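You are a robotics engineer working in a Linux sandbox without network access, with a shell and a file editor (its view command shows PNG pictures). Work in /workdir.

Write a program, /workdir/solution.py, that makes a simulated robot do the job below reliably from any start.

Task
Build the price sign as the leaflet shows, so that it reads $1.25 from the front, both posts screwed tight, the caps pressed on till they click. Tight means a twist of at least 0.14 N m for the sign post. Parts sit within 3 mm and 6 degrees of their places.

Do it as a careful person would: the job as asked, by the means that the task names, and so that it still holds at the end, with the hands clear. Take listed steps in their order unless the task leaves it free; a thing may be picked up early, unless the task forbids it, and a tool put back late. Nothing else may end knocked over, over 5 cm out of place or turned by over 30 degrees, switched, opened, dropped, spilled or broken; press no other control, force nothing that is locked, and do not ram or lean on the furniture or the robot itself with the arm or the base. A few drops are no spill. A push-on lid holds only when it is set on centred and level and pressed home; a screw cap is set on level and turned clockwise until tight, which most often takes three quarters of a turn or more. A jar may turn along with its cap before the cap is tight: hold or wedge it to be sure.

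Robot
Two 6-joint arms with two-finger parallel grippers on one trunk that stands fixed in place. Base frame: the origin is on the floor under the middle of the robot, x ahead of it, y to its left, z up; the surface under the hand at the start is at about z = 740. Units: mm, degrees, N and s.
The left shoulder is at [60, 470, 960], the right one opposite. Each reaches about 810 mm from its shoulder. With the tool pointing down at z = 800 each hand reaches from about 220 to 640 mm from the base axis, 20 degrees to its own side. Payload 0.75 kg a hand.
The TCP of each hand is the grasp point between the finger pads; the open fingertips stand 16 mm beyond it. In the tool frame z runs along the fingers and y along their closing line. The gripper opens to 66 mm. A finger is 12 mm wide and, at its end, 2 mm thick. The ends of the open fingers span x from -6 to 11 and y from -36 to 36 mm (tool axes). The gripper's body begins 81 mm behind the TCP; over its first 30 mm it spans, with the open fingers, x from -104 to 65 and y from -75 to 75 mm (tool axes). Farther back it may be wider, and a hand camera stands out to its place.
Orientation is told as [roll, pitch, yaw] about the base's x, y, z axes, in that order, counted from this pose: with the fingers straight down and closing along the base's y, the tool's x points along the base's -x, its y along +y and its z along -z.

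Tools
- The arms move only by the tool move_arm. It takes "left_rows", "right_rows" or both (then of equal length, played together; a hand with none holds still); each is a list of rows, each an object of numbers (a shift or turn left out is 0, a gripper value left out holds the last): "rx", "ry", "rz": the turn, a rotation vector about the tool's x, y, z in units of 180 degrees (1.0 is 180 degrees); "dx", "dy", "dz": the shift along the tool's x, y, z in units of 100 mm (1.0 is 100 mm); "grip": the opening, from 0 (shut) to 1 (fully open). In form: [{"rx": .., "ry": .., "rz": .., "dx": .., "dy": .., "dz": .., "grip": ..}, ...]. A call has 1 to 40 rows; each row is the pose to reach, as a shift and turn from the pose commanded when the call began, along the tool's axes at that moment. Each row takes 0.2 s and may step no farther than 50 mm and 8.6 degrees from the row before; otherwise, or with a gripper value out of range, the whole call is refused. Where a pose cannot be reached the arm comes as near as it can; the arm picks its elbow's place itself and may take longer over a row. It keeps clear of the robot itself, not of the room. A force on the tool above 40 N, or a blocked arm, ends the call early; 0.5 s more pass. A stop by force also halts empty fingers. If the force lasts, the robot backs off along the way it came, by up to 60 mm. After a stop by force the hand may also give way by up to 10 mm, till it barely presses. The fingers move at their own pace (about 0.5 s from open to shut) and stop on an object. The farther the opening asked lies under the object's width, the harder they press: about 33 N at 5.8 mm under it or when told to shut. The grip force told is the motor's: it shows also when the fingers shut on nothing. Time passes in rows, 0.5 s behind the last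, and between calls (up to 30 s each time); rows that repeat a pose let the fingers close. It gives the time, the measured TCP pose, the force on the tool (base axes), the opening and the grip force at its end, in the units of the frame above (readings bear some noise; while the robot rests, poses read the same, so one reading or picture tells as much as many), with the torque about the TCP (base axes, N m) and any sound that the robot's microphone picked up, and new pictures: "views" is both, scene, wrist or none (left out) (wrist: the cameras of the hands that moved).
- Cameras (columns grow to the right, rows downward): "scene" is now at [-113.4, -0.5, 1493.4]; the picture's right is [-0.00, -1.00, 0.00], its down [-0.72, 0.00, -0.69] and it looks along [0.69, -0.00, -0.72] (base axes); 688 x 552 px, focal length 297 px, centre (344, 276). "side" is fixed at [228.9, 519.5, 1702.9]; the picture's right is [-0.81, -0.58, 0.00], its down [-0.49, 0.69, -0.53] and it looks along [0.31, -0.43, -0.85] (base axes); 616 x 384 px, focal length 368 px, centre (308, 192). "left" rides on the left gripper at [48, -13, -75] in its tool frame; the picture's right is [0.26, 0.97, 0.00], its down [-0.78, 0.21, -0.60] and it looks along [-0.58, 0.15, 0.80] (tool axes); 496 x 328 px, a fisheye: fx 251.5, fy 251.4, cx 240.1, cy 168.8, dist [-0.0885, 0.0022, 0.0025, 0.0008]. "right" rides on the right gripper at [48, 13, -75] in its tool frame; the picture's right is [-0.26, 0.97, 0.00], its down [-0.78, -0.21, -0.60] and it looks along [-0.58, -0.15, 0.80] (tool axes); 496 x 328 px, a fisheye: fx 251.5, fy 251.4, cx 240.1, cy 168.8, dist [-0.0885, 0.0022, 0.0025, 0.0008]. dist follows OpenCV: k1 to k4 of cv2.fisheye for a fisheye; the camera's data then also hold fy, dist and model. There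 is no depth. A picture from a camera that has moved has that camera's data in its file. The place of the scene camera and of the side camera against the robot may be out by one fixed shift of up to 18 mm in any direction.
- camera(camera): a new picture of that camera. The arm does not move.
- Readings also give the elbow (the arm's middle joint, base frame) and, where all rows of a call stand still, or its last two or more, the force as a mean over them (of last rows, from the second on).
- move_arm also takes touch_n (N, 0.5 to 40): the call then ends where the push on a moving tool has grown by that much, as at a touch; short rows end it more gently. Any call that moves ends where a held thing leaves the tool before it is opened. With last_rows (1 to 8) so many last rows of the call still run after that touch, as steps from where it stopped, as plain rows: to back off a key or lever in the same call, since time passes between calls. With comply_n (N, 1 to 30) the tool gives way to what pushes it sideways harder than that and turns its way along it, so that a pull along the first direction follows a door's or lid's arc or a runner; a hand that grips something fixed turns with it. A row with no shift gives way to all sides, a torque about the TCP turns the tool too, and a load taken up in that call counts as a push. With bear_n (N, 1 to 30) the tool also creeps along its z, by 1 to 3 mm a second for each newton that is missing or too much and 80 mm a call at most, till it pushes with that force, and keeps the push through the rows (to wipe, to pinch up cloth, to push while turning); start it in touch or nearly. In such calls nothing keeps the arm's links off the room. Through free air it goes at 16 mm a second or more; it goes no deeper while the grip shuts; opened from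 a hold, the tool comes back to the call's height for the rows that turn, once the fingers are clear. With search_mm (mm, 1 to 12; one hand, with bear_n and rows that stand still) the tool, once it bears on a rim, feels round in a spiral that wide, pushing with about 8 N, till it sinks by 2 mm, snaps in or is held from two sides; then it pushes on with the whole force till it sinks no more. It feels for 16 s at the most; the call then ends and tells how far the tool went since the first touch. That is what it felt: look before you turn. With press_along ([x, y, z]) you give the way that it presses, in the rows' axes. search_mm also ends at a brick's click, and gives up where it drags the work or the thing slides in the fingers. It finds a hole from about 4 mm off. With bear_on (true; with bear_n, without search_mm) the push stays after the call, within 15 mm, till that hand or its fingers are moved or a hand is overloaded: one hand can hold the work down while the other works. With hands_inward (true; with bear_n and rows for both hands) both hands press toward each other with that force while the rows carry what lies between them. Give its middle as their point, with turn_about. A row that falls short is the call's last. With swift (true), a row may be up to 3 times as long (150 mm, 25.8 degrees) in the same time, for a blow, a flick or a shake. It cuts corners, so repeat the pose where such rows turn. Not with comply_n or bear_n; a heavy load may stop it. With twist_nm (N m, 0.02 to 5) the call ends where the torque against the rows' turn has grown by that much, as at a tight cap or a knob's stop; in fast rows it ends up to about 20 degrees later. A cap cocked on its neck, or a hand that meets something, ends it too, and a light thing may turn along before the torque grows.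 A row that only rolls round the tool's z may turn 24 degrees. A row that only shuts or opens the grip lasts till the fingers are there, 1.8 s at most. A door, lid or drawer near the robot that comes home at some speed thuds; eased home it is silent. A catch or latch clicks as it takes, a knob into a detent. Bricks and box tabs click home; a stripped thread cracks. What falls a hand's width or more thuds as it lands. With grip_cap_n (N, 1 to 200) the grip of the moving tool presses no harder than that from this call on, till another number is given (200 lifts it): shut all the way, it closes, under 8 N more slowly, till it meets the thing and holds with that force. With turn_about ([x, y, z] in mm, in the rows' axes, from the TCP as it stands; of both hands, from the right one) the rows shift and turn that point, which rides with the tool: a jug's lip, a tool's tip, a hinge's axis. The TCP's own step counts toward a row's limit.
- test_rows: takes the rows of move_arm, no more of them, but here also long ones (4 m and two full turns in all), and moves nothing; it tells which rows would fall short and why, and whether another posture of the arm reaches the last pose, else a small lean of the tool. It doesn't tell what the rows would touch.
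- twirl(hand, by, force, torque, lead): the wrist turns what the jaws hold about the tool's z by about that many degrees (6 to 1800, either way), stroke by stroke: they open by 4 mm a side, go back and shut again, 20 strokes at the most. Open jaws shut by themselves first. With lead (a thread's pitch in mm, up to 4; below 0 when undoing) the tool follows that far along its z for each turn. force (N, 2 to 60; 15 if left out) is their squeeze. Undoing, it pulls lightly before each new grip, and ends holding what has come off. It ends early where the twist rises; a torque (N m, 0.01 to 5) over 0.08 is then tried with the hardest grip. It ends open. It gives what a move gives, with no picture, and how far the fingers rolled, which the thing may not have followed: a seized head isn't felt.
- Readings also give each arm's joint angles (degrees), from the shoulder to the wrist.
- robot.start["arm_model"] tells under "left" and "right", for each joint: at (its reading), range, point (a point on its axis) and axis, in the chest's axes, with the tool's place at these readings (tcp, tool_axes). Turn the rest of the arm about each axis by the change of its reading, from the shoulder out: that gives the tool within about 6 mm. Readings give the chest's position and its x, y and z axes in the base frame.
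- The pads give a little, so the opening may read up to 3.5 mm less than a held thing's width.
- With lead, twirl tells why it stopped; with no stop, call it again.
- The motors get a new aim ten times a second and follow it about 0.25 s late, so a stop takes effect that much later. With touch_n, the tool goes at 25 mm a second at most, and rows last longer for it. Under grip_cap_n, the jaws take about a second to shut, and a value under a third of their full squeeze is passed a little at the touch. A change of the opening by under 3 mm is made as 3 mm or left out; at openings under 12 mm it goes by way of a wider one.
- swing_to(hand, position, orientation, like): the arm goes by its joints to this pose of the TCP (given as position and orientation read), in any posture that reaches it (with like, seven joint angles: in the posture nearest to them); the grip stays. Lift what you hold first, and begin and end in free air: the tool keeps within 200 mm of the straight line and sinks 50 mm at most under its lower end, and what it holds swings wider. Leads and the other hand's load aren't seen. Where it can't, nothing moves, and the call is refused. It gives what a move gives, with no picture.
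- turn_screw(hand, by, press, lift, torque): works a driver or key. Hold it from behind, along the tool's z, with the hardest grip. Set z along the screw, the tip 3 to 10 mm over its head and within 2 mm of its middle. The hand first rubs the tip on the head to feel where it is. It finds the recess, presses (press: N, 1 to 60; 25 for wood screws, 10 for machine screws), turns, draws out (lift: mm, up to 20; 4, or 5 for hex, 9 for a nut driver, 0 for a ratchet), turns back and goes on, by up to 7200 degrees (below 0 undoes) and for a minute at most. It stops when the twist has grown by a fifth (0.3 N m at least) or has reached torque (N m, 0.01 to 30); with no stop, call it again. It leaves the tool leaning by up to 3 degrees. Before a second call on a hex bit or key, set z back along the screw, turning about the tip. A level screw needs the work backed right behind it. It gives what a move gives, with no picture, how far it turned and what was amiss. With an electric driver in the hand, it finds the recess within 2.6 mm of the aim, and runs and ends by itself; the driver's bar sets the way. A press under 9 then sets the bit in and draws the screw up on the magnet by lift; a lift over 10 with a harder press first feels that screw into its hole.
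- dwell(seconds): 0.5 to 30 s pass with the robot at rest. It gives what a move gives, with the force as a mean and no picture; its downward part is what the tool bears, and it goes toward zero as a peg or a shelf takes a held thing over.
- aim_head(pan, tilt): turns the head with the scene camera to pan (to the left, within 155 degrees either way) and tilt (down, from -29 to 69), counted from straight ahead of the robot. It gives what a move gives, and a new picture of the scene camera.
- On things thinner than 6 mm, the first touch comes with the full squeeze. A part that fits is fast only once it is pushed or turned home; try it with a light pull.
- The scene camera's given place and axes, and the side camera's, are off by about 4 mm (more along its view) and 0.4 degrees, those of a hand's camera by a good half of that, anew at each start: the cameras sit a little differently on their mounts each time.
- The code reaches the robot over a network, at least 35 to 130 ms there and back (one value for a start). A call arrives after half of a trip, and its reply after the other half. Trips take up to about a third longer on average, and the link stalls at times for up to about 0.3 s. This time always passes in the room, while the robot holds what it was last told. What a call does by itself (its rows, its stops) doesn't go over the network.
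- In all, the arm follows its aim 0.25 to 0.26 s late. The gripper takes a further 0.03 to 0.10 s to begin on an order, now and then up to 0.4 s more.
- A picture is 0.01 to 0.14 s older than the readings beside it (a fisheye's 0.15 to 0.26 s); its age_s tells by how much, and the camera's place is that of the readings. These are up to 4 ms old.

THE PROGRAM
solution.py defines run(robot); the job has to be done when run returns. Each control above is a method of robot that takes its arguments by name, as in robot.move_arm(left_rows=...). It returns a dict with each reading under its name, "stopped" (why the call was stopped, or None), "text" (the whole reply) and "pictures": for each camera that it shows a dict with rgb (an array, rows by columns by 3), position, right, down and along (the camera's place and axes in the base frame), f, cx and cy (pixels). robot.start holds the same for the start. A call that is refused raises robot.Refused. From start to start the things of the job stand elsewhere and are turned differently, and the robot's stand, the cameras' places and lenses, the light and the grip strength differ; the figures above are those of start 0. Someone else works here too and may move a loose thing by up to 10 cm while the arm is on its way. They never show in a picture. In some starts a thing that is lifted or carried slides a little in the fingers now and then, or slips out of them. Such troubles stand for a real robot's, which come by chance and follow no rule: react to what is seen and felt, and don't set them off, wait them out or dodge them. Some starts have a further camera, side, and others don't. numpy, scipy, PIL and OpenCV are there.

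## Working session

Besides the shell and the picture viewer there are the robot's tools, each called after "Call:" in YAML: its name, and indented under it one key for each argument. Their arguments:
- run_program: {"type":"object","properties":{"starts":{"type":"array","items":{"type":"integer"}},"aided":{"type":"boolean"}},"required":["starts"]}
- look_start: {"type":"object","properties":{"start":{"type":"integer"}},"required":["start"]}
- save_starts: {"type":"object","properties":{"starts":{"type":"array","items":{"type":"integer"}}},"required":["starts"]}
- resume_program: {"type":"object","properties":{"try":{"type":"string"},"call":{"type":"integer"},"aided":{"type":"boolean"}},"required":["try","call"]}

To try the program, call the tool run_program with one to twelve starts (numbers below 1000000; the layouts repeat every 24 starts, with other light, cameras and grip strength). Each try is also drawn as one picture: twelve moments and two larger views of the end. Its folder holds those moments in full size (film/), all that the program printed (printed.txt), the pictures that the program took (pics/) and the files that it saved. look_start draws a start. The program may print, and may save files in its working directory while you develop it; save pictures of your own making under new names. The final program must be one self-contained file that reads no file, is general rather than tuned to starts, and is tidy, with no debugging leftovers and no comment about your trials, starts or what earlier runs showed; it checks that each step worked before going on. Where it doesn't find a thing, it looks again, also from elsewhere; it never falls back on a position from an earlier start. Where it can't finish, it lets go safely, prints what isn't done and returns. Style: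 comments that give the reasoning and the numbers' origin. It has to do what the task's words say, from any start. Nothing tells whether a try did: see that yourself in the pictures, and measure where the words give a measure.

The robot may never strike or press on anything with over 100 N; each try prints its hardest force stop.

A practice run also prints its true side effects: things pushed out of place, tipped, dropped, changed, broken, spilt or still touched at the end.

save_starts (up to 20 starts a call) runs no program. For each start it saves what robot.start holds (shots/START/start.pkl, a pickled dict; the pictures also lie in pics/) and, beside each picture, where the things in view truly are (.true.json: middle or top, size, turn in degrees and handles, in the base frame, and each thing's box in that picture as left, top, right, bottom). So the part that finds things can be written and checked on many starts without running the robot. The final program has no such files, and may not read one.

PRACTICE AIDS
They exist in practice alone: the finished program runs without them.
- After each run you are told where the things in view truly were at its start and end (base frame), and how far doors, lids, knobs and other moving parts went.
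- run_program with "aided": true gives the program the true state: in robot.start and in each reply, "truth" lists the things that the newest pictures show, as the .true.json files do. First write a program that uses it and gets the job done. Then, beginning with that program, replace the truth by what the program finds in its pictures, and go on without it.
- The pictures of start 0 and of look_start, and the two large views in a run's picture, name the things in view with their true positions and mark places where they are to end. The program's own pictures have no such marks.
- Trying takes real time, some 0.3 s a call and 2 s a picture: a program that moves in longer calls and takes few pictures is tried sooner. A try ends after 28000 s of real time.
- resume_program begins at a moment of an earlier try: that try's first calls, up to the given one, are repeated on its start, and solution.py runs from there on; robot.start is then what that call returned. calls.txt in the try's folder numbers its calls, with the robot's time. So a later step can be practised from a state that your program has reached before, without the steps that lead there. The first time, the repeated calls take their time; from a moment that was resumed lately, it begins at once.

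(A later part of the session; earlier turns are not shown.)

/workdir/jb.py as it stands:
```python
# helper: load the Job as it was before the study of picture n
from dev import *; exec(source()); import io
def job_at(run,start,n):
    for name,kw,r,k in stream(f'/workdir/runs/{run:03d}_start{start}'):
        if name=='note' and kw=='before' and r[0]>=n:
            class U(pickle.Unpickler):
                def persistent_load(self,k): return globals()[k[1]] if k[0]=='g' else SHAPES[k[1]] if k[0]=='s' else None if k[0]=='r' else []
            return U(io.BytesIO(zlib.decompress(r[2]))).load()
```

```bash
cd /workdir && cat src/l_fitting.py src/n_job.py
```

```text
# ---------------------------------------------------------------------------
# Fitting a held part into its seat, watched by both hands' cameras.
# ---------------------------------------------------------------------------

class Seat:
    """A part's place on the thing that carries it. It begins to enter so many mm above that place,
    with the points of its underside that lie at these x."""

    def __init__(self, parent, point, entry, ends=(0.0,)):
        self.parent, self.place, self.entry, self.ends = parent, pose(point), entry, ends

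    def pose(self, height=0.0):
        return self.parent.pose @ self.place @ pose(UP * height)

    def miss(self, part):
        return gap(self.pose(), part.pose)

    def heights(self, part):
        return carry(inverse(self.pose()) @ part.pose, [(x, 0, 0) for x in self.ends])[:, 2]

    def spin_like(self, place):
        self.place = self.place @ pose(R=rot_z(30 * round(yaw_of(inverse(self.pose()) @ place) / 30)))


# Where a watching hand has the thing that it watches, in its tool's frame: ahead of the open fingers.
WATCHED_AT = ((25, 0, 80), (15, 0, 115), (0, 0, 160), (0, 0, 210), (-25, 0, 75))
# The aims (x, y, yaw) of one try after the other. The holes have 0.7 mm of play, and the pictures may be as far out.
DITHER = ((0, 0, 0), (0, 0, 0), (0.6, 0, 0), (-0.6, 0, 0), (0, 0.6, 0), (0, -0.6, 0), (0, 0, 0.3), (0, 0, -0.3),
          (1.2, 0, 0), (-1.2, 0, 0))

HOVER = 7.0  # mm over a rim from which a part is lined up; a move may miss by half of that
NUDGES = 3


class Fitting(Siting):
    def watch(self, worker, tools, point):
        """Stations the free hand where its camera sees a point across the working hand's line of sight."""
        arm = self.other(worker)
        postures = [q for q in (worker.aim(T, 1) for T in tools) if q is not None]
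        busy = [solid for q in postures for solid in worker.solids(q, FULL_OPENING)]
        sight = unit((point - (tools[0] @ worker.camera.place)[:3, 3]) * (1, 1, 0))
        screens = busy + [(body.shape, body.pose) for body in self.bodies if body is not worker.held]
        stations = [arm.q] + [arm.aim(pose(point, tool_axes(yaw, pitch)) @ pose(np.negative(at)), 1)
                              for yaw in range(0, 360, 15) for pitch in (20, 35, 50, 62) for at in WATCHED_AT]

        def worth(q):
            camera = arm.pose_at(q) @ arm.camera.place
            ray = point - camera[:3, 3]
            if unit(ray) @ camera[:3, 2] < 0.8:
                return 0.0
            # It should look down a little, to see the rims of holes; staying put saves a move.
            return ((0.15 + abs(np.cross(sight, unit(ray * (1, 1, 0)))[2])) * ramp(-unit(ray)[2], -0.2, 0.4) / length(ray)
                    * (1.1 if q is arm.q else 1))

        obstacles, blocked = self.obstacles(arm, other_arm=False), 0
        for q in sorted((q for q in stations if reserve(q) > 3), key=worth, reverse=True):
            eye = (arm.pose_at(q) @ arm.camera.place)[:3, 3]
            near = point + 16 * unit(eye - point)
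            if (self.room(arm, q, obstacles, 25) < 25 or clearance(arm.solids(q), busy, 30) < 30
                    or any(shape.hides(carry(inverse(T), eye), carry(inverse(T), [near]), 2)[0] for shape, T in screens)):
                continue
            if q is arm.q:
                return
            # If the working arm bars the way to one station after another, it is passed more closely.
            path = blocked < 8 and self.route(arm, q, blocked < 3)
            if path:
                if self.follow(arm, path, 200 if blocked < 3 else 100, FULL_OPENING):
                    raise Stuck("the %s arm was stopped on its way" % arm.hand)
                return
            blocked += 1
        self.make_room(worker, postures)

    def bring(self, arm, seat, watched=(0, 0, 0), lean=pose()):
        """Carries the held part to just above its seat; watched is the point of it that the other hand looks at."""
        def goal(height):
            return self.tool_for(arm, seat.pose(seat.entry) @ lean @ pose(UP * height))

        def room(height):
            q = arm.aim(goal(height))
            return -99.0 if reserve(q) < -5 else self.room(arm, q, obstacles, 16) - height / 50

        # A long move may end 10 mm off, so it ends where the part has most room: for a tile, over its neighbour.
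        obstacles = self.obstacles(arm, other_arm=False)
        height = max((14, 22, 40, 60, 78), key=room)
        self.travel(arm, goal(height), onward=height)
        self.watch(arm, [goal(10), goal(-min(seat.entry, 15) * (lean[2, 2] > 0.99))], carry(seat.pose(seat.entry), watched))
        self.check_seat(arm, seat)
        if height > 22:  # it has to pass close by its neighbours
            self.steer(arm, goal(height - 4), 2.0, 1.5)
        self.slide(arm, goal(HOVER), 50)
        if length(gap(arm.pose, goal(HOVER))[:3]) > 12:
            raise Stuck("the %s ran into something" % arm.held.kind)

    def check_seat(self, arm, seat, jolted=True):
        self.check_hold(arm, self.other(arm), jolted=jolted)
        if seat.parent.missing:
            raise Stuck("the %s is not where it was" % seat.parent.kind)

    def enter(self, arm, seat, rim, depth, lean=pose()):
        """Lowers the held part past the rim that is so high above its place, to so many mm below that.
        The arm is so soft that a miss presses with a few newtons only."""
        part = arm.held
        for aside in DITHER:
            def mouth():
                return seat.pose(rim) @ standing(*aside, z=0)

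            def goal(height, shift=(0, 0, 0)):
                return self.tool_for(arm, mouth() @ standing(*shift, z=height) @ lean)

            for looks in range(3):
                self.check_seat(arm, seat, jolted=looks == 0)
                if self.steer(arm, goal(HOVER), 3.0, 1.0, 1):
                    break
            self.slide(arm, goal(HOVER / 2), 30)
            self.slide(arm, goal(-depth), 20, free=False)
            for nudges in range(NUDGES + 1):
                self.check_seat(arm, seat)
                miss = gap(mouth(), part.pose @ inverse(lean))
                if seat.heights(part).max() < rim - depth / 2 and length(miss[:2]) < 3.5:
                    return
                if nudges == NUDGES or length(miss[:3]) > 5:
                    break
                if part.kind.endswith("tile") and miss[2] < -0.6:
                    miss[1] = 0  # its low corner is in: a push against the slot's wall would only jam it
                # Moves scatter by about a millimetre. But slid over the rim, on past the mouth, the part drops in
                # as it passes; a newton aside overcomes the rubbing of a newton or two downward.
                way = -unit(miss[:2])
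                beyond = (*(way - miss[:2] / 2), -1.5 * miss[5])
                path = [arm.aim(goal(height, beyond)) for height in (miss[2] - 2, -depth)]
                if any(q is None for q in path):
                    break
                self.follow(arm, path, 12, push=mouth()[:3, :2] @ way - UP, free=False)
            self.slide(arm, goal(HOVER), 40, free=False)
        raise Stuck("the %s does not go in" % part.kind)

    def leave(self, arm, seat, opening, back):
        part = arm.held
        self.relax(arm)
        self.let_go(arm, opening)
        self.rest_in(part, seat)
        self.back_off(arm, back)

    def rest_in(self, part, seat):
        """The part has been let go in its seat, where it may have stuck on the way down."""
        self.belief.put(part, seat.parent, seat.place, sigmas((0.6, 0.6, 3.0), (1.5, 1.5, 0 if part.kind in ROUND else 1.0)))
        self.belief.loosen(self.base, on_table(self.base, 0.3, 0.15))

    def is_home(self, part, seat):
        """Looks whether a part is all the way down in its seat, whose walls then keep it within the 3 mm and
        6 degrees that are allowed."""
        self.confirm(part, *self.arms.values())
        miss, heights = seat.miss(part), seat.heights(part)
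        return length(miss[:2]) < 5 and -5 < heights.min() and heights.max() < 2.0 and length(miss[3:5]) < 8

    def press(self, arm, force):
        """Pushes straight down where the hand is, harder and harder. Tells whether something clicked."""
        clicks = self.clicks
        for newtons in np.arange(6, force + 1, 5):
            stopped = self.follow(arm, [arm.q], 50, push=-newtons * UP, free=False) or self.play(arm, [arm.command] * 2)
            if stopped or self.clicks > clicks:
                break
        self.relax(arm)
        return self.clicks > clicks

    def press_on(self, part, x, force):
        """Presses on a part's top with the fingertips; on a dome they stand apart, so as not to slide off."""
        top, gape = part.shape.high[2], 8 * (part.kind == "cap")
        pokes = [Grip((x, 0, top), yaw, pitch, FINGERTIP, 0, gape, pitch / 15) for yaw in COMPASS for pitch in (0, 15, 30)]
        options = [(self.ease_of_taking(arm, part, part.pose, poke), arm, poke)
                   for arm in self.arms.values() for poke in pokes]
        options = [(ease - poke.cost, arm, poke) for ease, arm, poke in options if ease is not None]
        if not options:
            raise Stuck("no hand can press on the %s" % part.kind)
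        _, arm, poke = max(options, key=lambda option: option[0])

        def goal(back):
            return part.pose @ poke.place @ pose((0, 0, -back))

        self.approach(arm, goal, (35, 20), 30)
        self.confirm(part, arm)
        self.slide(arm, goal(5), 50, gape)
        self.steer(arm, goal(3), 1.0, 1.0, 3)
        self.slide(arm, goal(-1), 25, free=False)
        clicked = self.press(arm, force)
        self.belief.loosen(part, np.diag(sigmas((0.3, 0.3, 3.0), (1.0, 1.0, 0.0)) ** 2))
        self.back_off(arm, 35)
        self.grip(arm, FULL_OPENING)
        self.watch(arm, [arm.pose], carry(part.pose, (x, 0, top / 2)))
        return clicked

    def settle(self, part, seat):
        """Makes sure that a part has gone all the way down, pressing on its higher end if it has not."""
        forces = [6, 12]
        while not self.is_home(part, seat):
            if not forces:
                raise Stuck("the %s does not sit in its place" % part.kind)
            self.press_on(part, 0.7 * seat.ends[seat.heights(part).argmax()], forces.pop(0))
        self.fix_in(part, seat)

    def fix_in(self, part, seat):
        tilts = (0.3, 0.1, 0.2) if part.kind.endswith("rail") else (1.5, 0.5, 0.5)  # flat things can lean in their slots
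        self.belief.pin(part, seat.place, sigmas((0.4, 0.4, 0.2), tilts))


# ---------------------------------------------------------------------------
# The job: the steps in the leaflet's order, each tried again after a mishap.
# ---------------------------------------------------------------------------

KIT = ("rack", "stand", "base", "tile rail", "grooved rail", "cap", "cap", "post", "post")
TRIES = 6


class Job(Building):
    @property
    def mishaps(self):
        """Besides a failed step or a refused call, a fit to a poor picture may break down in its arithmetic."""
        return Stuck, self.robot.Refused, ValueError, cv2.error

    def steps(self):
        yield "finding the parts", self.survey
        yield "bringing the base within reach", lambda: self.place_base(self.base)
        for side, x in (("right", STUD_X), ("left", -STUD_X)):
            yield "screwing on the %s post" % side, functools.partial(self.mount_post, x)
        for side, x in (("right", STUD_X), ("left", -STUD_X)):
            yield "tightening the %s post" % side, functools.partial(self.tighten, x)
        yield "the tile rail", functools.partial(self.hang_rail, "tile rail")
        yield "bringing the grooved rail within reach", functools.partial(self.gather_rail, "grooved rail")
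        for sign, x in zip(PRICE, SLOT_X):
            yield "the tile '%s'" % sign, functools.partial(self.slot_tile, sign, x)
        yield "the grooved rail", functools.partial(self.hang_rail, "grooved rail")
        for side, x in (("right", STUD_X), ("left", -STUD_X)):
            yield "the %s cap" % side, functools.partial(self.press_cap, x)
        yield "the header card", self.slot_header
        yield "setting the header upright", self.right_header
        yield "the foot card", self.slot_foot_card
        yield "a last look at the header", self.right_header

    def survey(self):
        if self.base is None:
            for arm in self.arms.values():
                self.swing(arm, REST[arm.hand])
                self.calibrate_camera(arm)
            self.call("aim_head", pan=0, tilt=48)
            for kind in KIT:
                self.expect(kind)
            self.base = self.all("base")[0]
        self.find(24)
        lost = sorted({body.kind for body in self.bodies if body.lost})
        if lost:
            raise Stuck("not found: " + ", ".join(lost))
        self.tiles, self.surveyed = self.read_tiles(self.all("rack")[0]), True

    def get_clear(self):
        """After a mishap: notes what has slipped out, and takes both hands away from what they were at."""
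        for arm in self.arms.values():
            if arm.held is not None and not self.holds(arm):
                part, arm.held = arm.held, None
                self.belief.attach(part, None)
                part.lost = True
            if arm.held is not None:
                self.lift(arm)
            elif self.room(arm, arm.q, self.obstacles(arm, other_arm=False), 15) < 15:
                self.back_off(arm, 60)

    def attempt(self, name, step):
        """Does a step, after a mishap again from a new look at everything. Tells whether it is done."""
        for tries in range(TRIES):
            try:
                if tries:
                    self.get_clear()
                    self.look(*self.arms.values())
                if self.base is not None:
                    self.views = self.views if tries else []
                    self.find(14 if tries else 5)
                step()
                return True
            except self.mishaps as trouble:
                print("%s: %s" % (name, trouble))
        return False

    def finish(self):
        """Sets what is still held down on a free spot of the table and takes the hands clear."""
        for arm, _ in itertools.product(self.arms.values(), range(3)):
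            try:
                self.get_clear()
                if arm.held is not None:
                    self.relocate(arm.held, footprint(self.base))
                self.withdraw(arm)
            except self.mishaps as trouble:
                print("clearing the %s hand: %s" % (arm.hand, trouble))

    def work(self):
        steps = list(self.steps())
        try:
            while steps and self.attempt(*steps[0]):
                steps.pop(0)
        finally:
            self.finish()
            print("Not done: " + ", ".join(name for name, _ in steps) if steps else "The sign is built and reads " + PRICE)


def run(robot):
    Job(robot).work()
```

```bash
cd /workdir && cat tile.py; P=runs/032_start150/pics; python tile.py /tmp/a.png 4 0.85 0 $P/751_left.png $P/752_right.png $P/756_left.png $P/757_right.png $P/760_left.png $P/761_right.png $P/764_left.png $P/765_right.png $P/768_left.png $P/769_right.png $P/774_left.png $P/775_right.png $P/786_left.png $P/787_right.png $P/789_left.png $P/790_right.png; ls $P | head -20; cat $P/774_left.json | head -40
```

```text
import sys, cv2, numpy as np
# usage: tile.py out cols scale rot files...
out, cols, sc, rot = sys.argv[1], int(sys.argv[2]), float(sys.argv[3]), int(sys.argv[4])
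ims=[]
for f in sys.argv[5:]:
    im=cv2.imread(f)
    if rot: im=im[::-1,::-1].copy()
    im=cv2.resize(im,None,fx=sc,fy=sc,interpolation=cv2.INTER_CUBIC if sc>1 else cv2.INTER_AREA)
    cv2.putText(im,f.split('/')[-1][:-4],(3,14),0,0.5,(0,255,0),1)
    ims.append(im)
H=max(i.shape[0] for i in ims);W=max(i.shape[1] for i in ims)
ims=[cv2.copyMakeBorder(i,0,H-i.shape[0],0,W-i.shape[1],0) for i in ims]
while len(ims)%cols: ims.append(np.zeros_like(ims[0]))
cv2.imwrite(out,np.vstack([np.hstack(ims[i:i+cols]) for i in range(0,len(ims),cols)]))
000_left.json
000_left.png
000_right.json
000_right.png
000_scene.json
000_scene.png
000_side.json
000_side.png
002_left.json
002_left.png
004_right.json
004_right.png
005_scene.json
005_scene.png
006_scene.json
006_scene.png
010_left.json
010_left.png
014_right.json
014_right.png
{"position": [274.8, 127.3, 1029.8], "right": [0.2332, 0.9723, -0.0179], "down": [0.5834, -0.1252, 0.8025], "along": [0.778, -0.1976, -0.5964], "f": 251.5, "cx": 240.1, "cy": 168.8, "fy": 251.4, "dist": [-0.0885, 0.0022, 0.0025, 0.0008], "model": "fisheye", "age_s": 0.228}
```

View /tmp/a.png

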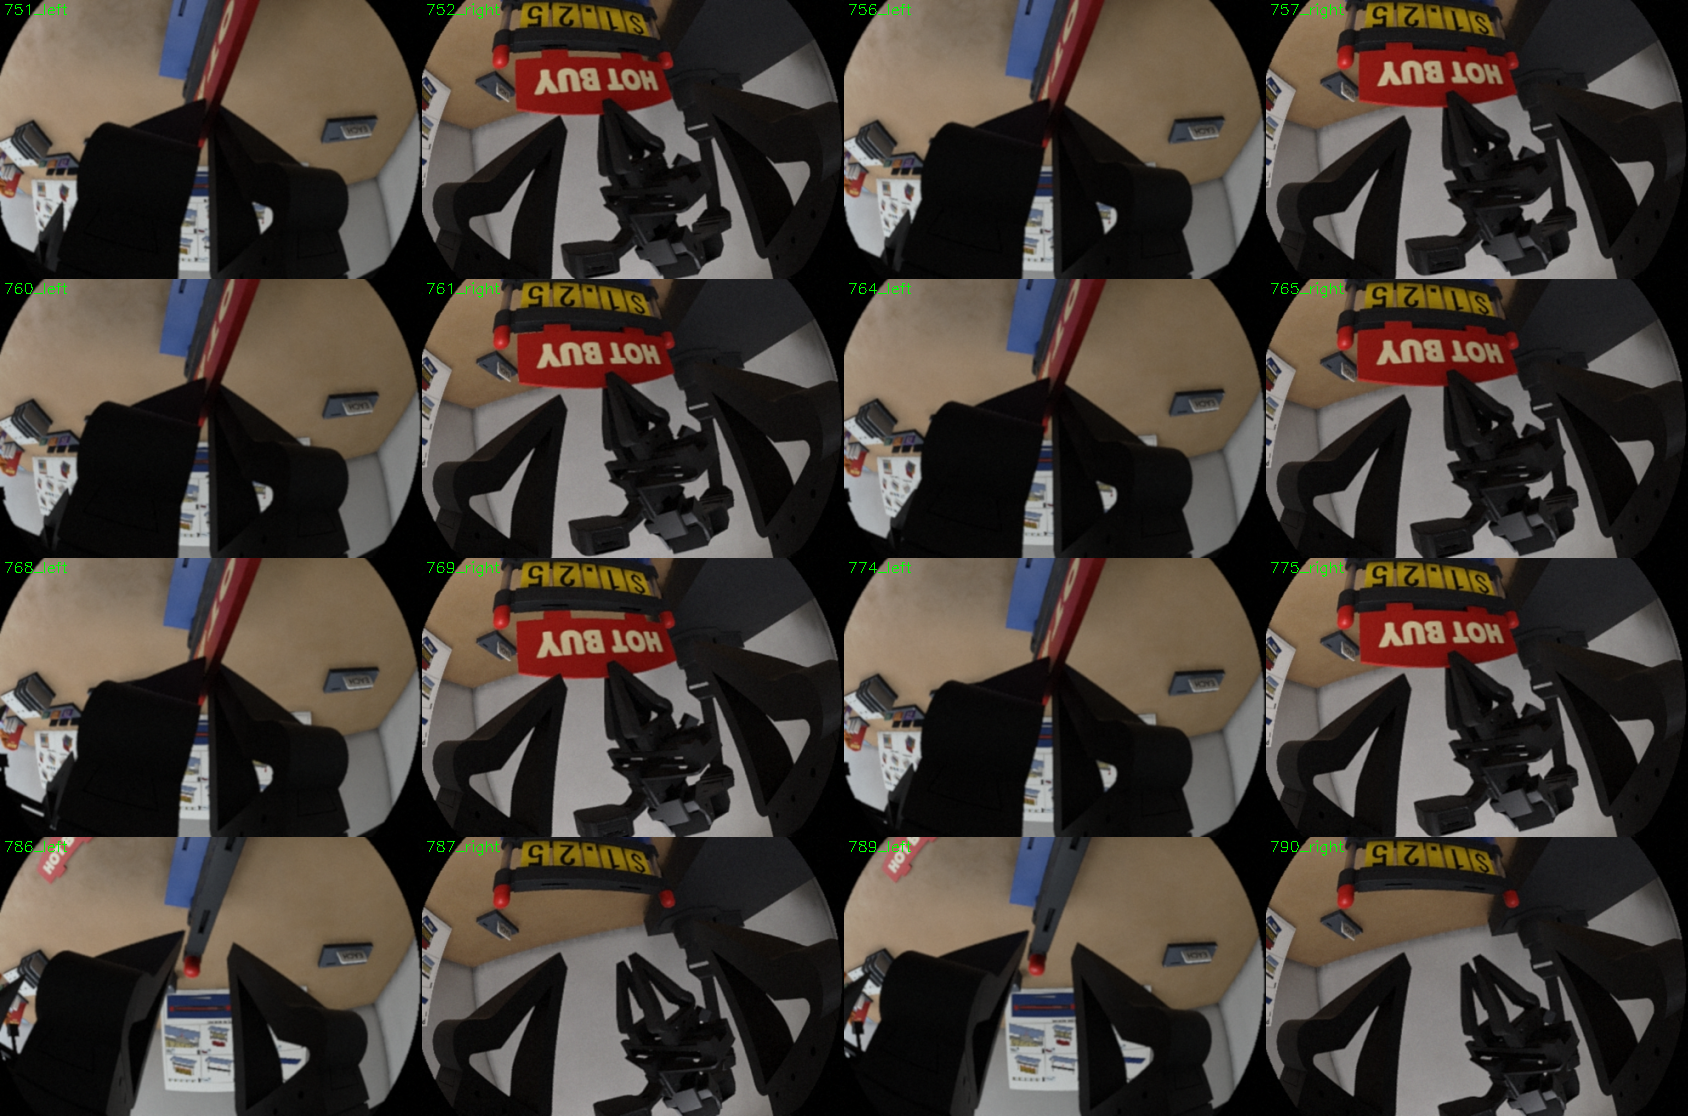

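```bash
cd /workdir && cat > /tmp/z.py <<'E'
import cv2, numpy as np
P='runs/032_start150/pics/'
ims=[]
for n in ('752','757','761','765','769','775','787'):
    im=cv2.imread(P+n+'_right.png')[0:150,70:330][::-1,::-1]
    im=cv2.resize(im,None,fx=3,fy=3,interpolation=cv2.INTER_CUBIC)
    im=(255*(im/255.)**0.65).astype(np.uint8)
    cv2.putText(im,n,(3,14),0,0.5,(0,255,0),1); ims.append(im)
ims.append(np.zeros_like(ims[0]))
cv2.imwrite('/tmp/a.png',np.vstack([np.hstack(ims[i:i+2]) for i in range(0,8,2)]))
E
python /tmp/z.py; sed -n 668,730p runs/032_start150/calls.txt | tr '\n' ';'; ls runs/032_start150/pics | grep png | tail -60 | head -24 | tr '\n' ' '; cat t92.py
```

```text
668 1137.7 s camera;669 1146.2 s move_arm;670 1147.3 s dwell;671 1147.4 s camera;672 1150.1 s move_arm;673 1151.2 s dwell;674 1151.3 s camera;675 1153.3 s move_arm;676 1154.4 s move_arm;677 1156.4 s move_arm;678 1157.7 s move_arm;679 1158.9 s move_arm;680 1160.8 s move_arm;681 1161.9 s dwell;682 1162.0 s camera;683 1168.5 s move_arm;684 1173.7 s move_arm;685 1174.8 s dwell;686 1175.0 s camera;687 1175.2 s camera;688 1178.4 s move_arm;689 1179.5 s move_arm;690 1181.3 s move_arm;691 1182.4 s dwell;692 1182.5 s camera;693 1182.8 s camera;694 1186.6 s move_arm;695 1187.7 s dwell;696 1187.9 s camera;697 1188.1 s camera;698 1191.5 s move_arm;699 1193.3 s move_arm;700 1194.4 s dwell;701 1194.5 s camera;702 1194.7 s camera;703 1198.0 s move_arm;704 1199.1 s dwell;705 1199.3 s camera;706 1199.5 s camera;707 1202.7 s move_arm;708 1203.8 s dwell;709 1204.0 s camera;710 1204.2 s camera;711 1208.1 s move_arm;712 1209.2 s dwell;713 1209.3 s camera;714 1209.6 s camera;715 1212.6 s move_arm;716 1214.4 s move_arm;717 1215.5 s dwell;718 1215.7 s camera;719 1215.9 s camera;720 1219.1 s move_arm;721 1220.0 s move_arm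;722 1221.2 s move_arm;723 1222.5 s move_arm;724 1223.5 s move_arm;725 1224.5 s move_arm;726 1226.2 s dwell;727 1227.8 s move_arm;728 1229.7 s move_arm;729 1230.8 s dwell;730 1230.9 s camera;669_right.png 680_left.png 681_right.png 684_left.png 687_left.png 694_left.png 698_left.png 699_right.png 702_left.png 703_right.png 707_left.png 708_right.png 721_left.png 722_right.png 725_left.png 728_left.png 737_left.png 741_left.png 742_right.png 747_left.png 748_right.png 751_left.png 752_right.png 756_left.png # replays pictures of held parts: python t92.py run start n n ...
from jb import *
def replay(run,start,ns):
    pics={}
    for name,kw,r,k in stream(f'/workdir/runs/{run:03d}_start{start}'):
        if name=='camera' and k in ns: pics[k]=r['pictures']
        if name=='note' and kw=='before' and r[0] in ns:
            class U(pickle.Unpickler):
                def persistent_load(self,k): return globals()[k[1]] if k[0]=='g' else SHAPES[k[1]] if k[0]=='s' else None if k[0]=='r' else []
            J=U(io.BytesIO(zlib.decompress(r[2]))).load(); a=J.arms[r[1]]
            v=View(pic(pics[r[0]][r[1]])); mask_fingers(v,a.camera.place,a.opening)
            yield r[0],J,a,v
        if k>max(ns)+2: break
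if __name__=='__main__':
  for n,J,a,v in replay(int(sys.argv[1]),sys.argv[2],[int(x) for x in sys.argv[3:]]):
    held=[x.held for x in J.arms.values() if x.held]
    old=[h.place.copy() for h in held]; t=time.process_time(); out=J.study(v,a.camera)
    for h,o in zip(held,old): print(n,a.hand,h.kind,'%.2f'%out[h].share if h in out else None,gap(o,h.place),'%.1fs'%(time.process_time()-t))
```

View /tmp/a.png

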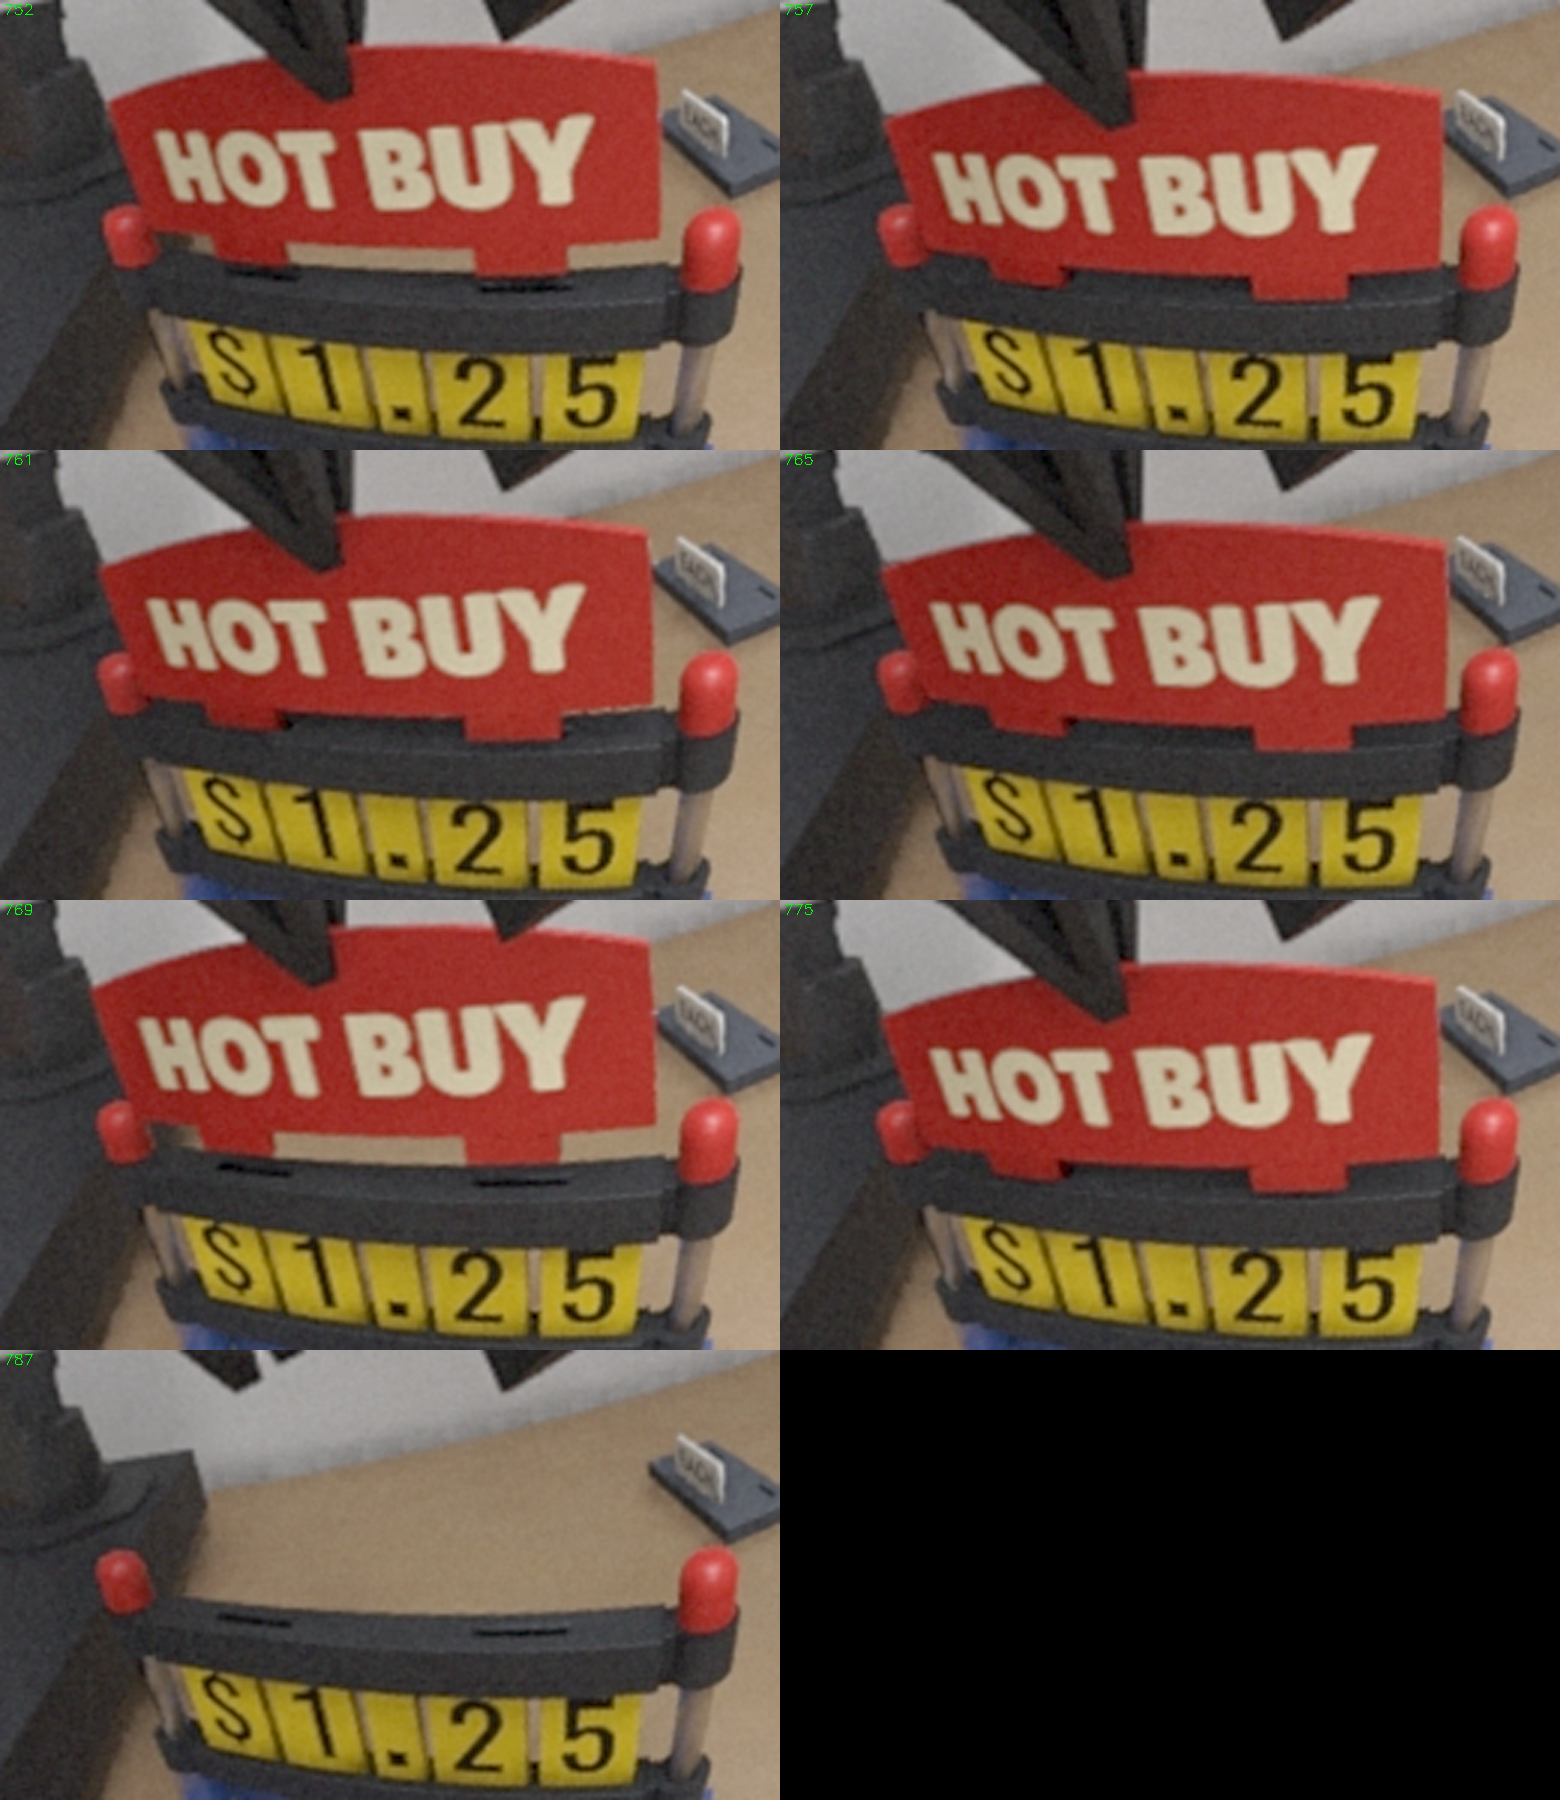

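```bash
cd /workdir && cat > /tmp/z.py <<'E'
import cv2, numpy as np
P='runs/032_start150/pics/'
ims=[]
for n in ('741','747','751','756','760','768','774','786'):
    im=cv2.imread(P+n+'_left.png')[0:190,175:305]
    im=cv2.resize(im,None,fx=3.4,fy=3.4,interpolation=cv2.INTER_CUBIC)
    im=(255*(im/255.)**0.55).astype(np.uint8)
    cv2.putText(im,n,(3,14),0,0.5,(0,255,0),1); ims.append(im)
cv2.imwrite('/tmp/a.png',np.vstack([np.hstack(ims[i:i+4]) for i in range(0,8,4)]))
E
python /tmp/z.py; cat src/j_handling.py
```

```text
# ---------------------------------------------------------------------------
# Handling: choosing a grip that serves at both ends of a move, taking, and setting down.
# ---------------------------------------------------------------------------

COMPASS = range(0, 360, 30)


class Grip:
    """The tool's pose in a part's frame: point lies between the pads, depth mm from the TCP toward the tips."""

    def __init__(self, point, yaw, pitch, depth, width, gape, cost, lean=0.0):
        self.point, self.yaw, self.pitch, self.width, self.cost = np.array(point, float), yaw, pitch, width, cost
        self.opening = width + gape
        self.place = pose(point, tool_axes(yaw, pitch)) @ pose((-PAD_MIDDLE, 0, -depth))
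        # Leaning is for the approach alone; the shutting fingers set the part square again.
        self.approach = pose(point, tool_axes(yaw, pitch) @ rot_x(lean)) @ pose((-PAD_MIDDLE, 0, -depth))


def rail_grips():
    """Near its ends the hand may also lean about the rail, which reaches some 40 mm farther."""
    return [Grip((x, 0, 11 + abs(lean) / 4.5), yaw, pitch, depth, 21, 20 - abs(lean) / 3,
                 abs(x) / 30 + abs(pitch) / 25 + (pitch < 0) + depth / 3 + abs(lean) / 4, lean)
            for x in (0, -20, 20, -50, 50, -80, 80) for yaw in (0, 180)
            for pitch in (0, 15, 30, 45, 58, -15, -30, -45) for depth in (9, 12)
            for lean in ((0, -7, 7, -13, 13) if abs(x) == 80 and depth == 9 else (0,))]


def tile_grips(width):
    """By the edges from the front: only a tool that points forward reaches the rack's back row."""
    return [Grip((0, 0, 66), 90, pitch, 10.5, width, 11, abs(pitch - 44) / 6) for pitch in range(26, 57, 6)]


def card_grips(height, xs, pitches):
    """By the faces. The stand is at the end of the arm's reach, but a leaning hand pries at the card in its slot."""
    return [Grip((x, 0, height), yaw, pitch, 8, 4, 18, abs(x) / 30 + abs(pitch) / 30 + abs(lean), lean)
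            for x in xs for yaw in (0, 180) for pitch in pitches for lean in (0, -2, 2, -3.5, 3.5, -5, 5, -7, 7)]


GRIPS = {
    # Upright, the post's axis is the wrist's, so that a roll of the wrist screws it in.
    "post": [Grip((2, 0, 93) @ rot_z(-yaw) * (-1, -1, 1), yaw, 0, 0, 12.6, 26, 0) for yaw in COMPASS]
    + [Grip((0, 0, 78), yaw, pitch, 4, 12.6, 26, 1 + abs(pitch) / 30 + (pitch < 0))
       for yaw in COMPASS for pitch in (25, 45, 60, 75, -45, -60, -75)]
    # A fallen one is taken near its centre of weight, 43 mm from its foot, with the fingertips short of the table.
    + [Grip((0, 0, z), 90 - 90 * way, way * pitch, depth, 12.6, 18, depth / 2 + (pitch > 90))
       for z, depth in ((60, 10.5), (85, 12.5)) for way in (1, -1) for pitch in (50, 58, 66, 74, 82, 95, 110, 125, 140)],
    "cap": [Grip((0, 0, 7), yaw, pitch, depth, 20, 20, pitch / 15 + depth / 3)
            for yaw in COMPASS for pitch in (0, 15, 30, 45) for depth in (12, 14)],
    "tile rail": rail_grips(),
    "grooved rail": rail_grips(),
    "tile": tile_grips(36),
    "point tile": tile_grips(20),
    "header card": card_grips(71, (0, -25, 25), range(-45, 46, 15)),
    "foot card": card_grips(43, (0,), (0,)),
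}


class Errand:
    """Where a part is to go: poses that are equally good, the height of the straight way down to them,
    the hands that may bring it, and the grips that suit."""

    def __init__(self, places, rise, hands=HANDS, suits=lambda grip: True, play=8.0):
        self.places, self.rise, self.hands, self.suits, self.play = places, rise, hands, suits, play


def spun(kind, place):
    """The poses in which a part looks the same."""
    turns = COMPASS if kind in ROUND else (0, 180) if kind.endswith("rail") else (0,)
    return [place @ pose(R=rot_z(angle)) for angle in turns]


def stands(part):
    """Whether it can stand on the table by itself, as tiles and cards cannot."""
    return not part.kind.endswith(("tile", "card"))


def stand_off(shape, grip):
    """How far back along its fingers the tool must be to have them 20 mm clear of the part."""
    points = carry(inverse(grip.place), shape.skin)
    return FINGERTIP + 20 - min(points[np.abs(points[:, 0]) < 25, 2].min(), 0)


def state_of(place):
    return np.array([*place[:2, 3], yaw_of(place)])


def footprint(body):
    """Points of a thing's outline on the table."""
    return carry(body.pose, body.shape.skin)[:, :2]


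class Handling(Finding):
    def ease(self, arm, tools, obstacles, opening, part):
        """How comfortable these tool poses are (larger is better), or None if one is not possible.
        A part that cannot be set down in a better place may use up the margins, at a price."""
        least_reserve, least_room = (0, 1.0) if stands(part) else (-5, -1.5)
        postures = []
        for T in tools:
            postures.append(arm.aim(T, 1))
            if reserve(postures[-1]) < least_reserve or np.abs(postures[-1] - postures[0]).max() > 70:
                return None
        room, spare = 16.0, min(20, *map(reserve, postures))
        for q, T in zip(postures, tools):
            solids = arm.solids(q, opening, T)
            if above_table(solids[:2]) < 1.2 or above_table(solids[2:]) < 10:
                return None
            # The fingers' place is known best, so they may come closest.
            room = min(room, clearance(solids[2:], obstacles, room + 4) - 4, clearance(solids[:2], obstacles, room))
            if room < least_room:
                return None
        return room / 5 + spare / 6 + 3 * min(room - 1, 0) + min(spare, 0) - 3 * (room < 1 or spare < 0)

    def ease_of_taking(self, arm, part, place, grip):
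        tool = place @ grip.approach
        tools = [tool, tool @ pose((0, 0, -stand_off(part.shape, grip))), shifted(tool, 25 * UP)]
        return self.ease(arm, tools, self.obstacles(arm, [part], other_arm=False), grip.opening, part)

    def easiest_place(self, arm, part, grip, errand):
        obstacles, best = self.obstacles(arm, [part], other_arm=False), (None, None)
        for place in errand.places:
            tool = place @ grip.place
            tools = [tool, shifted(tool, errand.rise * UP), tool @ pose((0, 0, -stand_off(part.shape, grip) + 15))]
            ease = self.ease(arm, tools, obstacles, grip.width + errand.play, part)
            if ease is not None:
                # Of equally easy poses the one that leaves the wrist near the middle of its range.
                ease -= abs(arm.aim(tool, 1)[5]) / 200 if part.kind in ROUND else 0
                best = max(best, (ease, place), key=lambda pair: -99 if pair[0] is None else pair[0])
        return best

    def takings(self, part, place, errand, most):
        """The best few (score, arm, grip) with which the part can be taken from a place."""
        found = []
        for grip in sorted(filter(errand.suits, GRIPS[part.kind]), key=lambda grip: grip.cost):
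            if len(found) >= most and grip.cost > 6.6 - sorted(score for score, _, _ in found)[-most]:
                break  # no ease can make up for this cost
            for hand in errand.hands:
                ease = self.ease_of_taking(self.arms[hand], part, place, grip)
                if ease is not None:
                    roll = self.arms[hand].aim(place @ grip.approach, 1)[5]
                    found.append((ease - grip.cost - abs(roll) / 150, self.arms[hand], grip))
        return sorted(found, key=lambda item: -item[0])

    def choose(self, part, errand, takings, tries=4):
        """The (arm, grip, place) that is best over both ends, or None."""
        found = []
        for score, arm, grip in takings:
            ease, place = self.easiest_place(arm, part, grip, errand)
            if ease is not None:
                found.append((score + ease, arm, grip, place))
                if len(found) >= tries:
                    break
        return max(found, key=lambda item: item[0])[1:] if found else None

    def spots(self, part, rest, keep_clear):
        """Free places on the table for a part that rests so; those first from which it is easily brought to the base."""
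        toward = np.array((380, 400) if part.kind in ROUND else (300, -20))
        others = [footprint(body) for body in self.bodies if body is not part and body.parent is None]
        taken = cKDTree(np.vstack(others + [keep_clear]))
        # A post is laid across the left arm's reach, where the hand can lean far along it.
        yaws = range(-90, 90, 15) if part.kind not in ROUND else (0,) if upright(rest) else (75, 255)
        grid = itertools.product(range(240, 580, 20), range(-360, 620, 20), yaws)
        outline, berth = carry(rest, part.shape.skin[::3]), 55 if part.kind in ROUND else 28
        for x, y, yaw in sorted(grid, key=lambda spot: length(spot[:2] - toward)):
            points = carry(standing(x, y, yaw), outline)[:, :2]
            if points[:, 0].min() > 215 and points[:, 1].min() > -400 and taken.query(points)[0].min() > berth:
                yield standing(x, y, yaw) @ rest

    def parking(self, part, takings, spots, then):
        """The (arm, grip, place) for the first of the spots that suits the errand that follows, else for any."""
        fallback = None
        for spot in itertools.islice(spots, 150):
            step = self.choose(part, Errand(spun(part.kind, spot), 30, play=20), takings, 2)
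            if step and (then is None or self.choose(part, then, self.takings(part, spot, then, 2), 1)):
                return step
            fallback = fallback or step
        return fallback

    def relocate(self, part, keep_clear, then=None):
        """Stands a part on a free spot. A fallen post that cannot be stood up from where it lies is laid elsewhere."""
        takings = self.ways_to_take(part, Errand([], 0), 12)[:30]
        step = self.parking(part, takings, self.spots(part, pose(), keep_clear), then)
        if step is None and not upright(part.pose):
            step = self.parking(part, takings, self.spots(part, FALLEN, keep_clear), None)
        if step is None:
            raise Stuck("the %s cannot be moved from where it is" % part.kind)
        arm, grip, place = step
        self.take(arm, part, grip)
        self.set_down(arm, grip, place)

    def ways_to_take(self, part, errand, most):
        if part.missing:
            raise Stuck("the %s is not found" % part.kind)
        if isinstance(part.parent, Arm):
            arm = part.parent
            return [(0.0, arm, arm.hold)] if arm.hand in errand.hands and errand.suits(arm.hold) else []
        return self.takings(part, part.pose, errand, most)

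    def plan(self, part, errand):
        return self.choose(part, errand, self.ways_to_take(part, errand, 4))

    def fetch(self, part, errand, keep_clear):
        """Takes a part in a grip that suits the errand, if need be after setting it down within reach."""
        for _ in range(4):
            step = self.plan(part, errand)
            if step:
                self.take(step[0], part, step[1])
                return step
            if not stands(part):
                break
            self.relocate(part, keep_clear, errand)
        raise Stuck("no grip on the %s suits" % part.kind)

    def steer(self, arm, goal, shift, angle, tries=2):
        """Small moves until the tool is within so many mm and degrees of a pose. Tells whether it was so at once."""
        for done in range(tries):
            miss = gap(arm.pose, goal)
            if length(miss[:3]) < shift and length(miss[3:]) < angle:
                return done == 0
            self.slide(arm, goal, 40)
        return False

    def confirm(self, part, *arms):
        if self.look(*arms).get(part, 0.0) < SEEN:
            # The next look is to search more widely.
            self.belief.loosen(part, self.slack(part))
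            part.checked = False
            raise Stuck("the %s is not where it was" % part.kind)

    def approach(self, arm, goal, distances, opening=None):
        """Travels to the first of these distances from which goal(distance) can be reached, and gives it."""
        for distance in distances:
            if reserve(arm.aim(goal(distance))) > -3:
                break
        self.travel(arm, goal(distance), opening, distance)
        return distance

    def close_in(self, arm, part, grip):
        """Brings the open fingers round a part, looking twice on the way."""
        away = stand_off(part.shape, grip)

        def goal(back=0.0):
            return part.pose @ grip.approach @ pose((0, 0, -back))

        self.approach(arm, goal, (away + 15, away, away - 10), FULL_OPENING)
        self.confirm(part, arm)
        self.slide(arm, goal(away - 12), 70, grip.opening)
        self.confirm(part, arm)
        self.steer(arm, goal(away - 12), 2.0, 2.0)
        if self.slide(arm, goal(), 50):
            raise Stuck("the fingers ran into something at the %s" % part.kind)
        self.steer(arm, goal(), 1.2, 1.2)

    def clasp(self, arm, grip, what):
        self.grip(arm, 0)
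        if not grip.width - 3.5 < arm.opening < grip.width + 2:
            shut = arm.opening
            self.grip(arm, grip.opening)
            raise Stuck("the fingers shut to %.1f mm on the %s" % (shut, what))

    def take(self, arm, part, grip):
        if arm.held is not part:
            self.close_in(arm, part, grip)
            self.clasp(arm, grip, part.kind)
            self.belief.attach(part, arm)
            arm.held, arm.hold = part, grip
            self.square_up(arm, grip)
            self.lift(arm)
        self.check_hold(arm)

    def lift(self, arm):
        """Lifts the held part straight up, till it is clear of what it stood in or hung on."""
        part, obstacles = arm.held, self.obstacles(arm, other_arm=False)
        clear = (h for h in range(25, 140, 10) if clearance([(part.shape, shifted(part.pose, h * UP))], obstacles, 4) >= 4)
        height = next(clear, 25)
        for share in (1.0, 0.75, 0.55):
            path = self.line(arm, shifted(arm.pose, share * height * UP))
            if path:
                return self.follow(arm, path, 50, free=False)

    def square_up(self, arm, grip):
        """The pads have centred the part and turned its faces to theirs."""
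        part = arm.held
        seat = part.place @ grip.place
        ideal = pose((seat[0, 3], 0, seat[2, 3]), rot_y(turn_of(seat[:3, :3])[1])) @ inverse(grip.place)
        self.belief.put(part, arm, ideal, np.zeros(6))
        self.belief.loosen(part, spread_about(grip.place, sigmas((1.2, 0.4, 1.2), (0.7, 2.0, 0.7)) * flushness(part)))

    def holds(self, arm):
        """Fingers that are not shut still have the part, if only by an end or a corner."""
        return arm.held is not None and arm.opening > 0.8

    def check_hold(self, arm, *eyes, jolted=True):
        if not self.holds(arm):
            raise Stuck("the %s has slipped out" % arm.held.kind)
        if upright(arm.held.pose):  # a level post in the fingers shows too little of its outline
            self.belief.loosen(arm.held, self.slack(arm.held) / (9 if jolted else 60))
            self.confirm(arm.held, arm, *eyes)

    def tool_for(self, arm, place):
        """The tool's pose that brings the held part to a place."""
        return place @ inverse(arm.held.place)

    def let_go(self, arm, opening):
        part, arm.held = arm.held, None
        self.grip(arm, opening)
        self.belief.attach(part, None, sigmas(1.0, 1.0))

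    def back_off(self, arm, by):
        """Draws the hand back along its fingers, or more steeply if that would bring it near a standing post."""
        posts = [(POST_BERTH[False], post.pose) for post in self.all("post")
                 if post.parent is None and length((post.pose - arm.pose)[:2, 3]) > 25]
        needed = clearance(arm.solids(), posts, 6) - 1
        for share, steepness in itertools.product((1.0, 0.7, 0.4), (0, 1, 9)):
            path = self.line(arm, shifted(arm.pose, by * share * unit(steepness * UP - arm.pose[:3, 2])))
            if path and all(clearance(arm.solids(q), posts, 6) >= needed for q in path):
                return self.follow(arm, path, 80)

    def set_down(self, arm, grip, place):
        part = arm.held
        self.travel(arm, self.tool_for(arm, shifted(place, 25 * UP)))
        self.check_hold(arm)
        self.slide(arm, self.tool_for(arm, shifted(place, 5 * UP)), 50)
        self.slide(arm, self.tool_for(arm, shifted(place, -1.5 * UP)), 25, free=False)
        self.let_go(arm, grip.opening)
        self.lay(part, resting(part.pose), 3.5, 1.5)
        self.back_off(arm, stand_off(part.shape, grip))
        self.confirm(part, arm)
```

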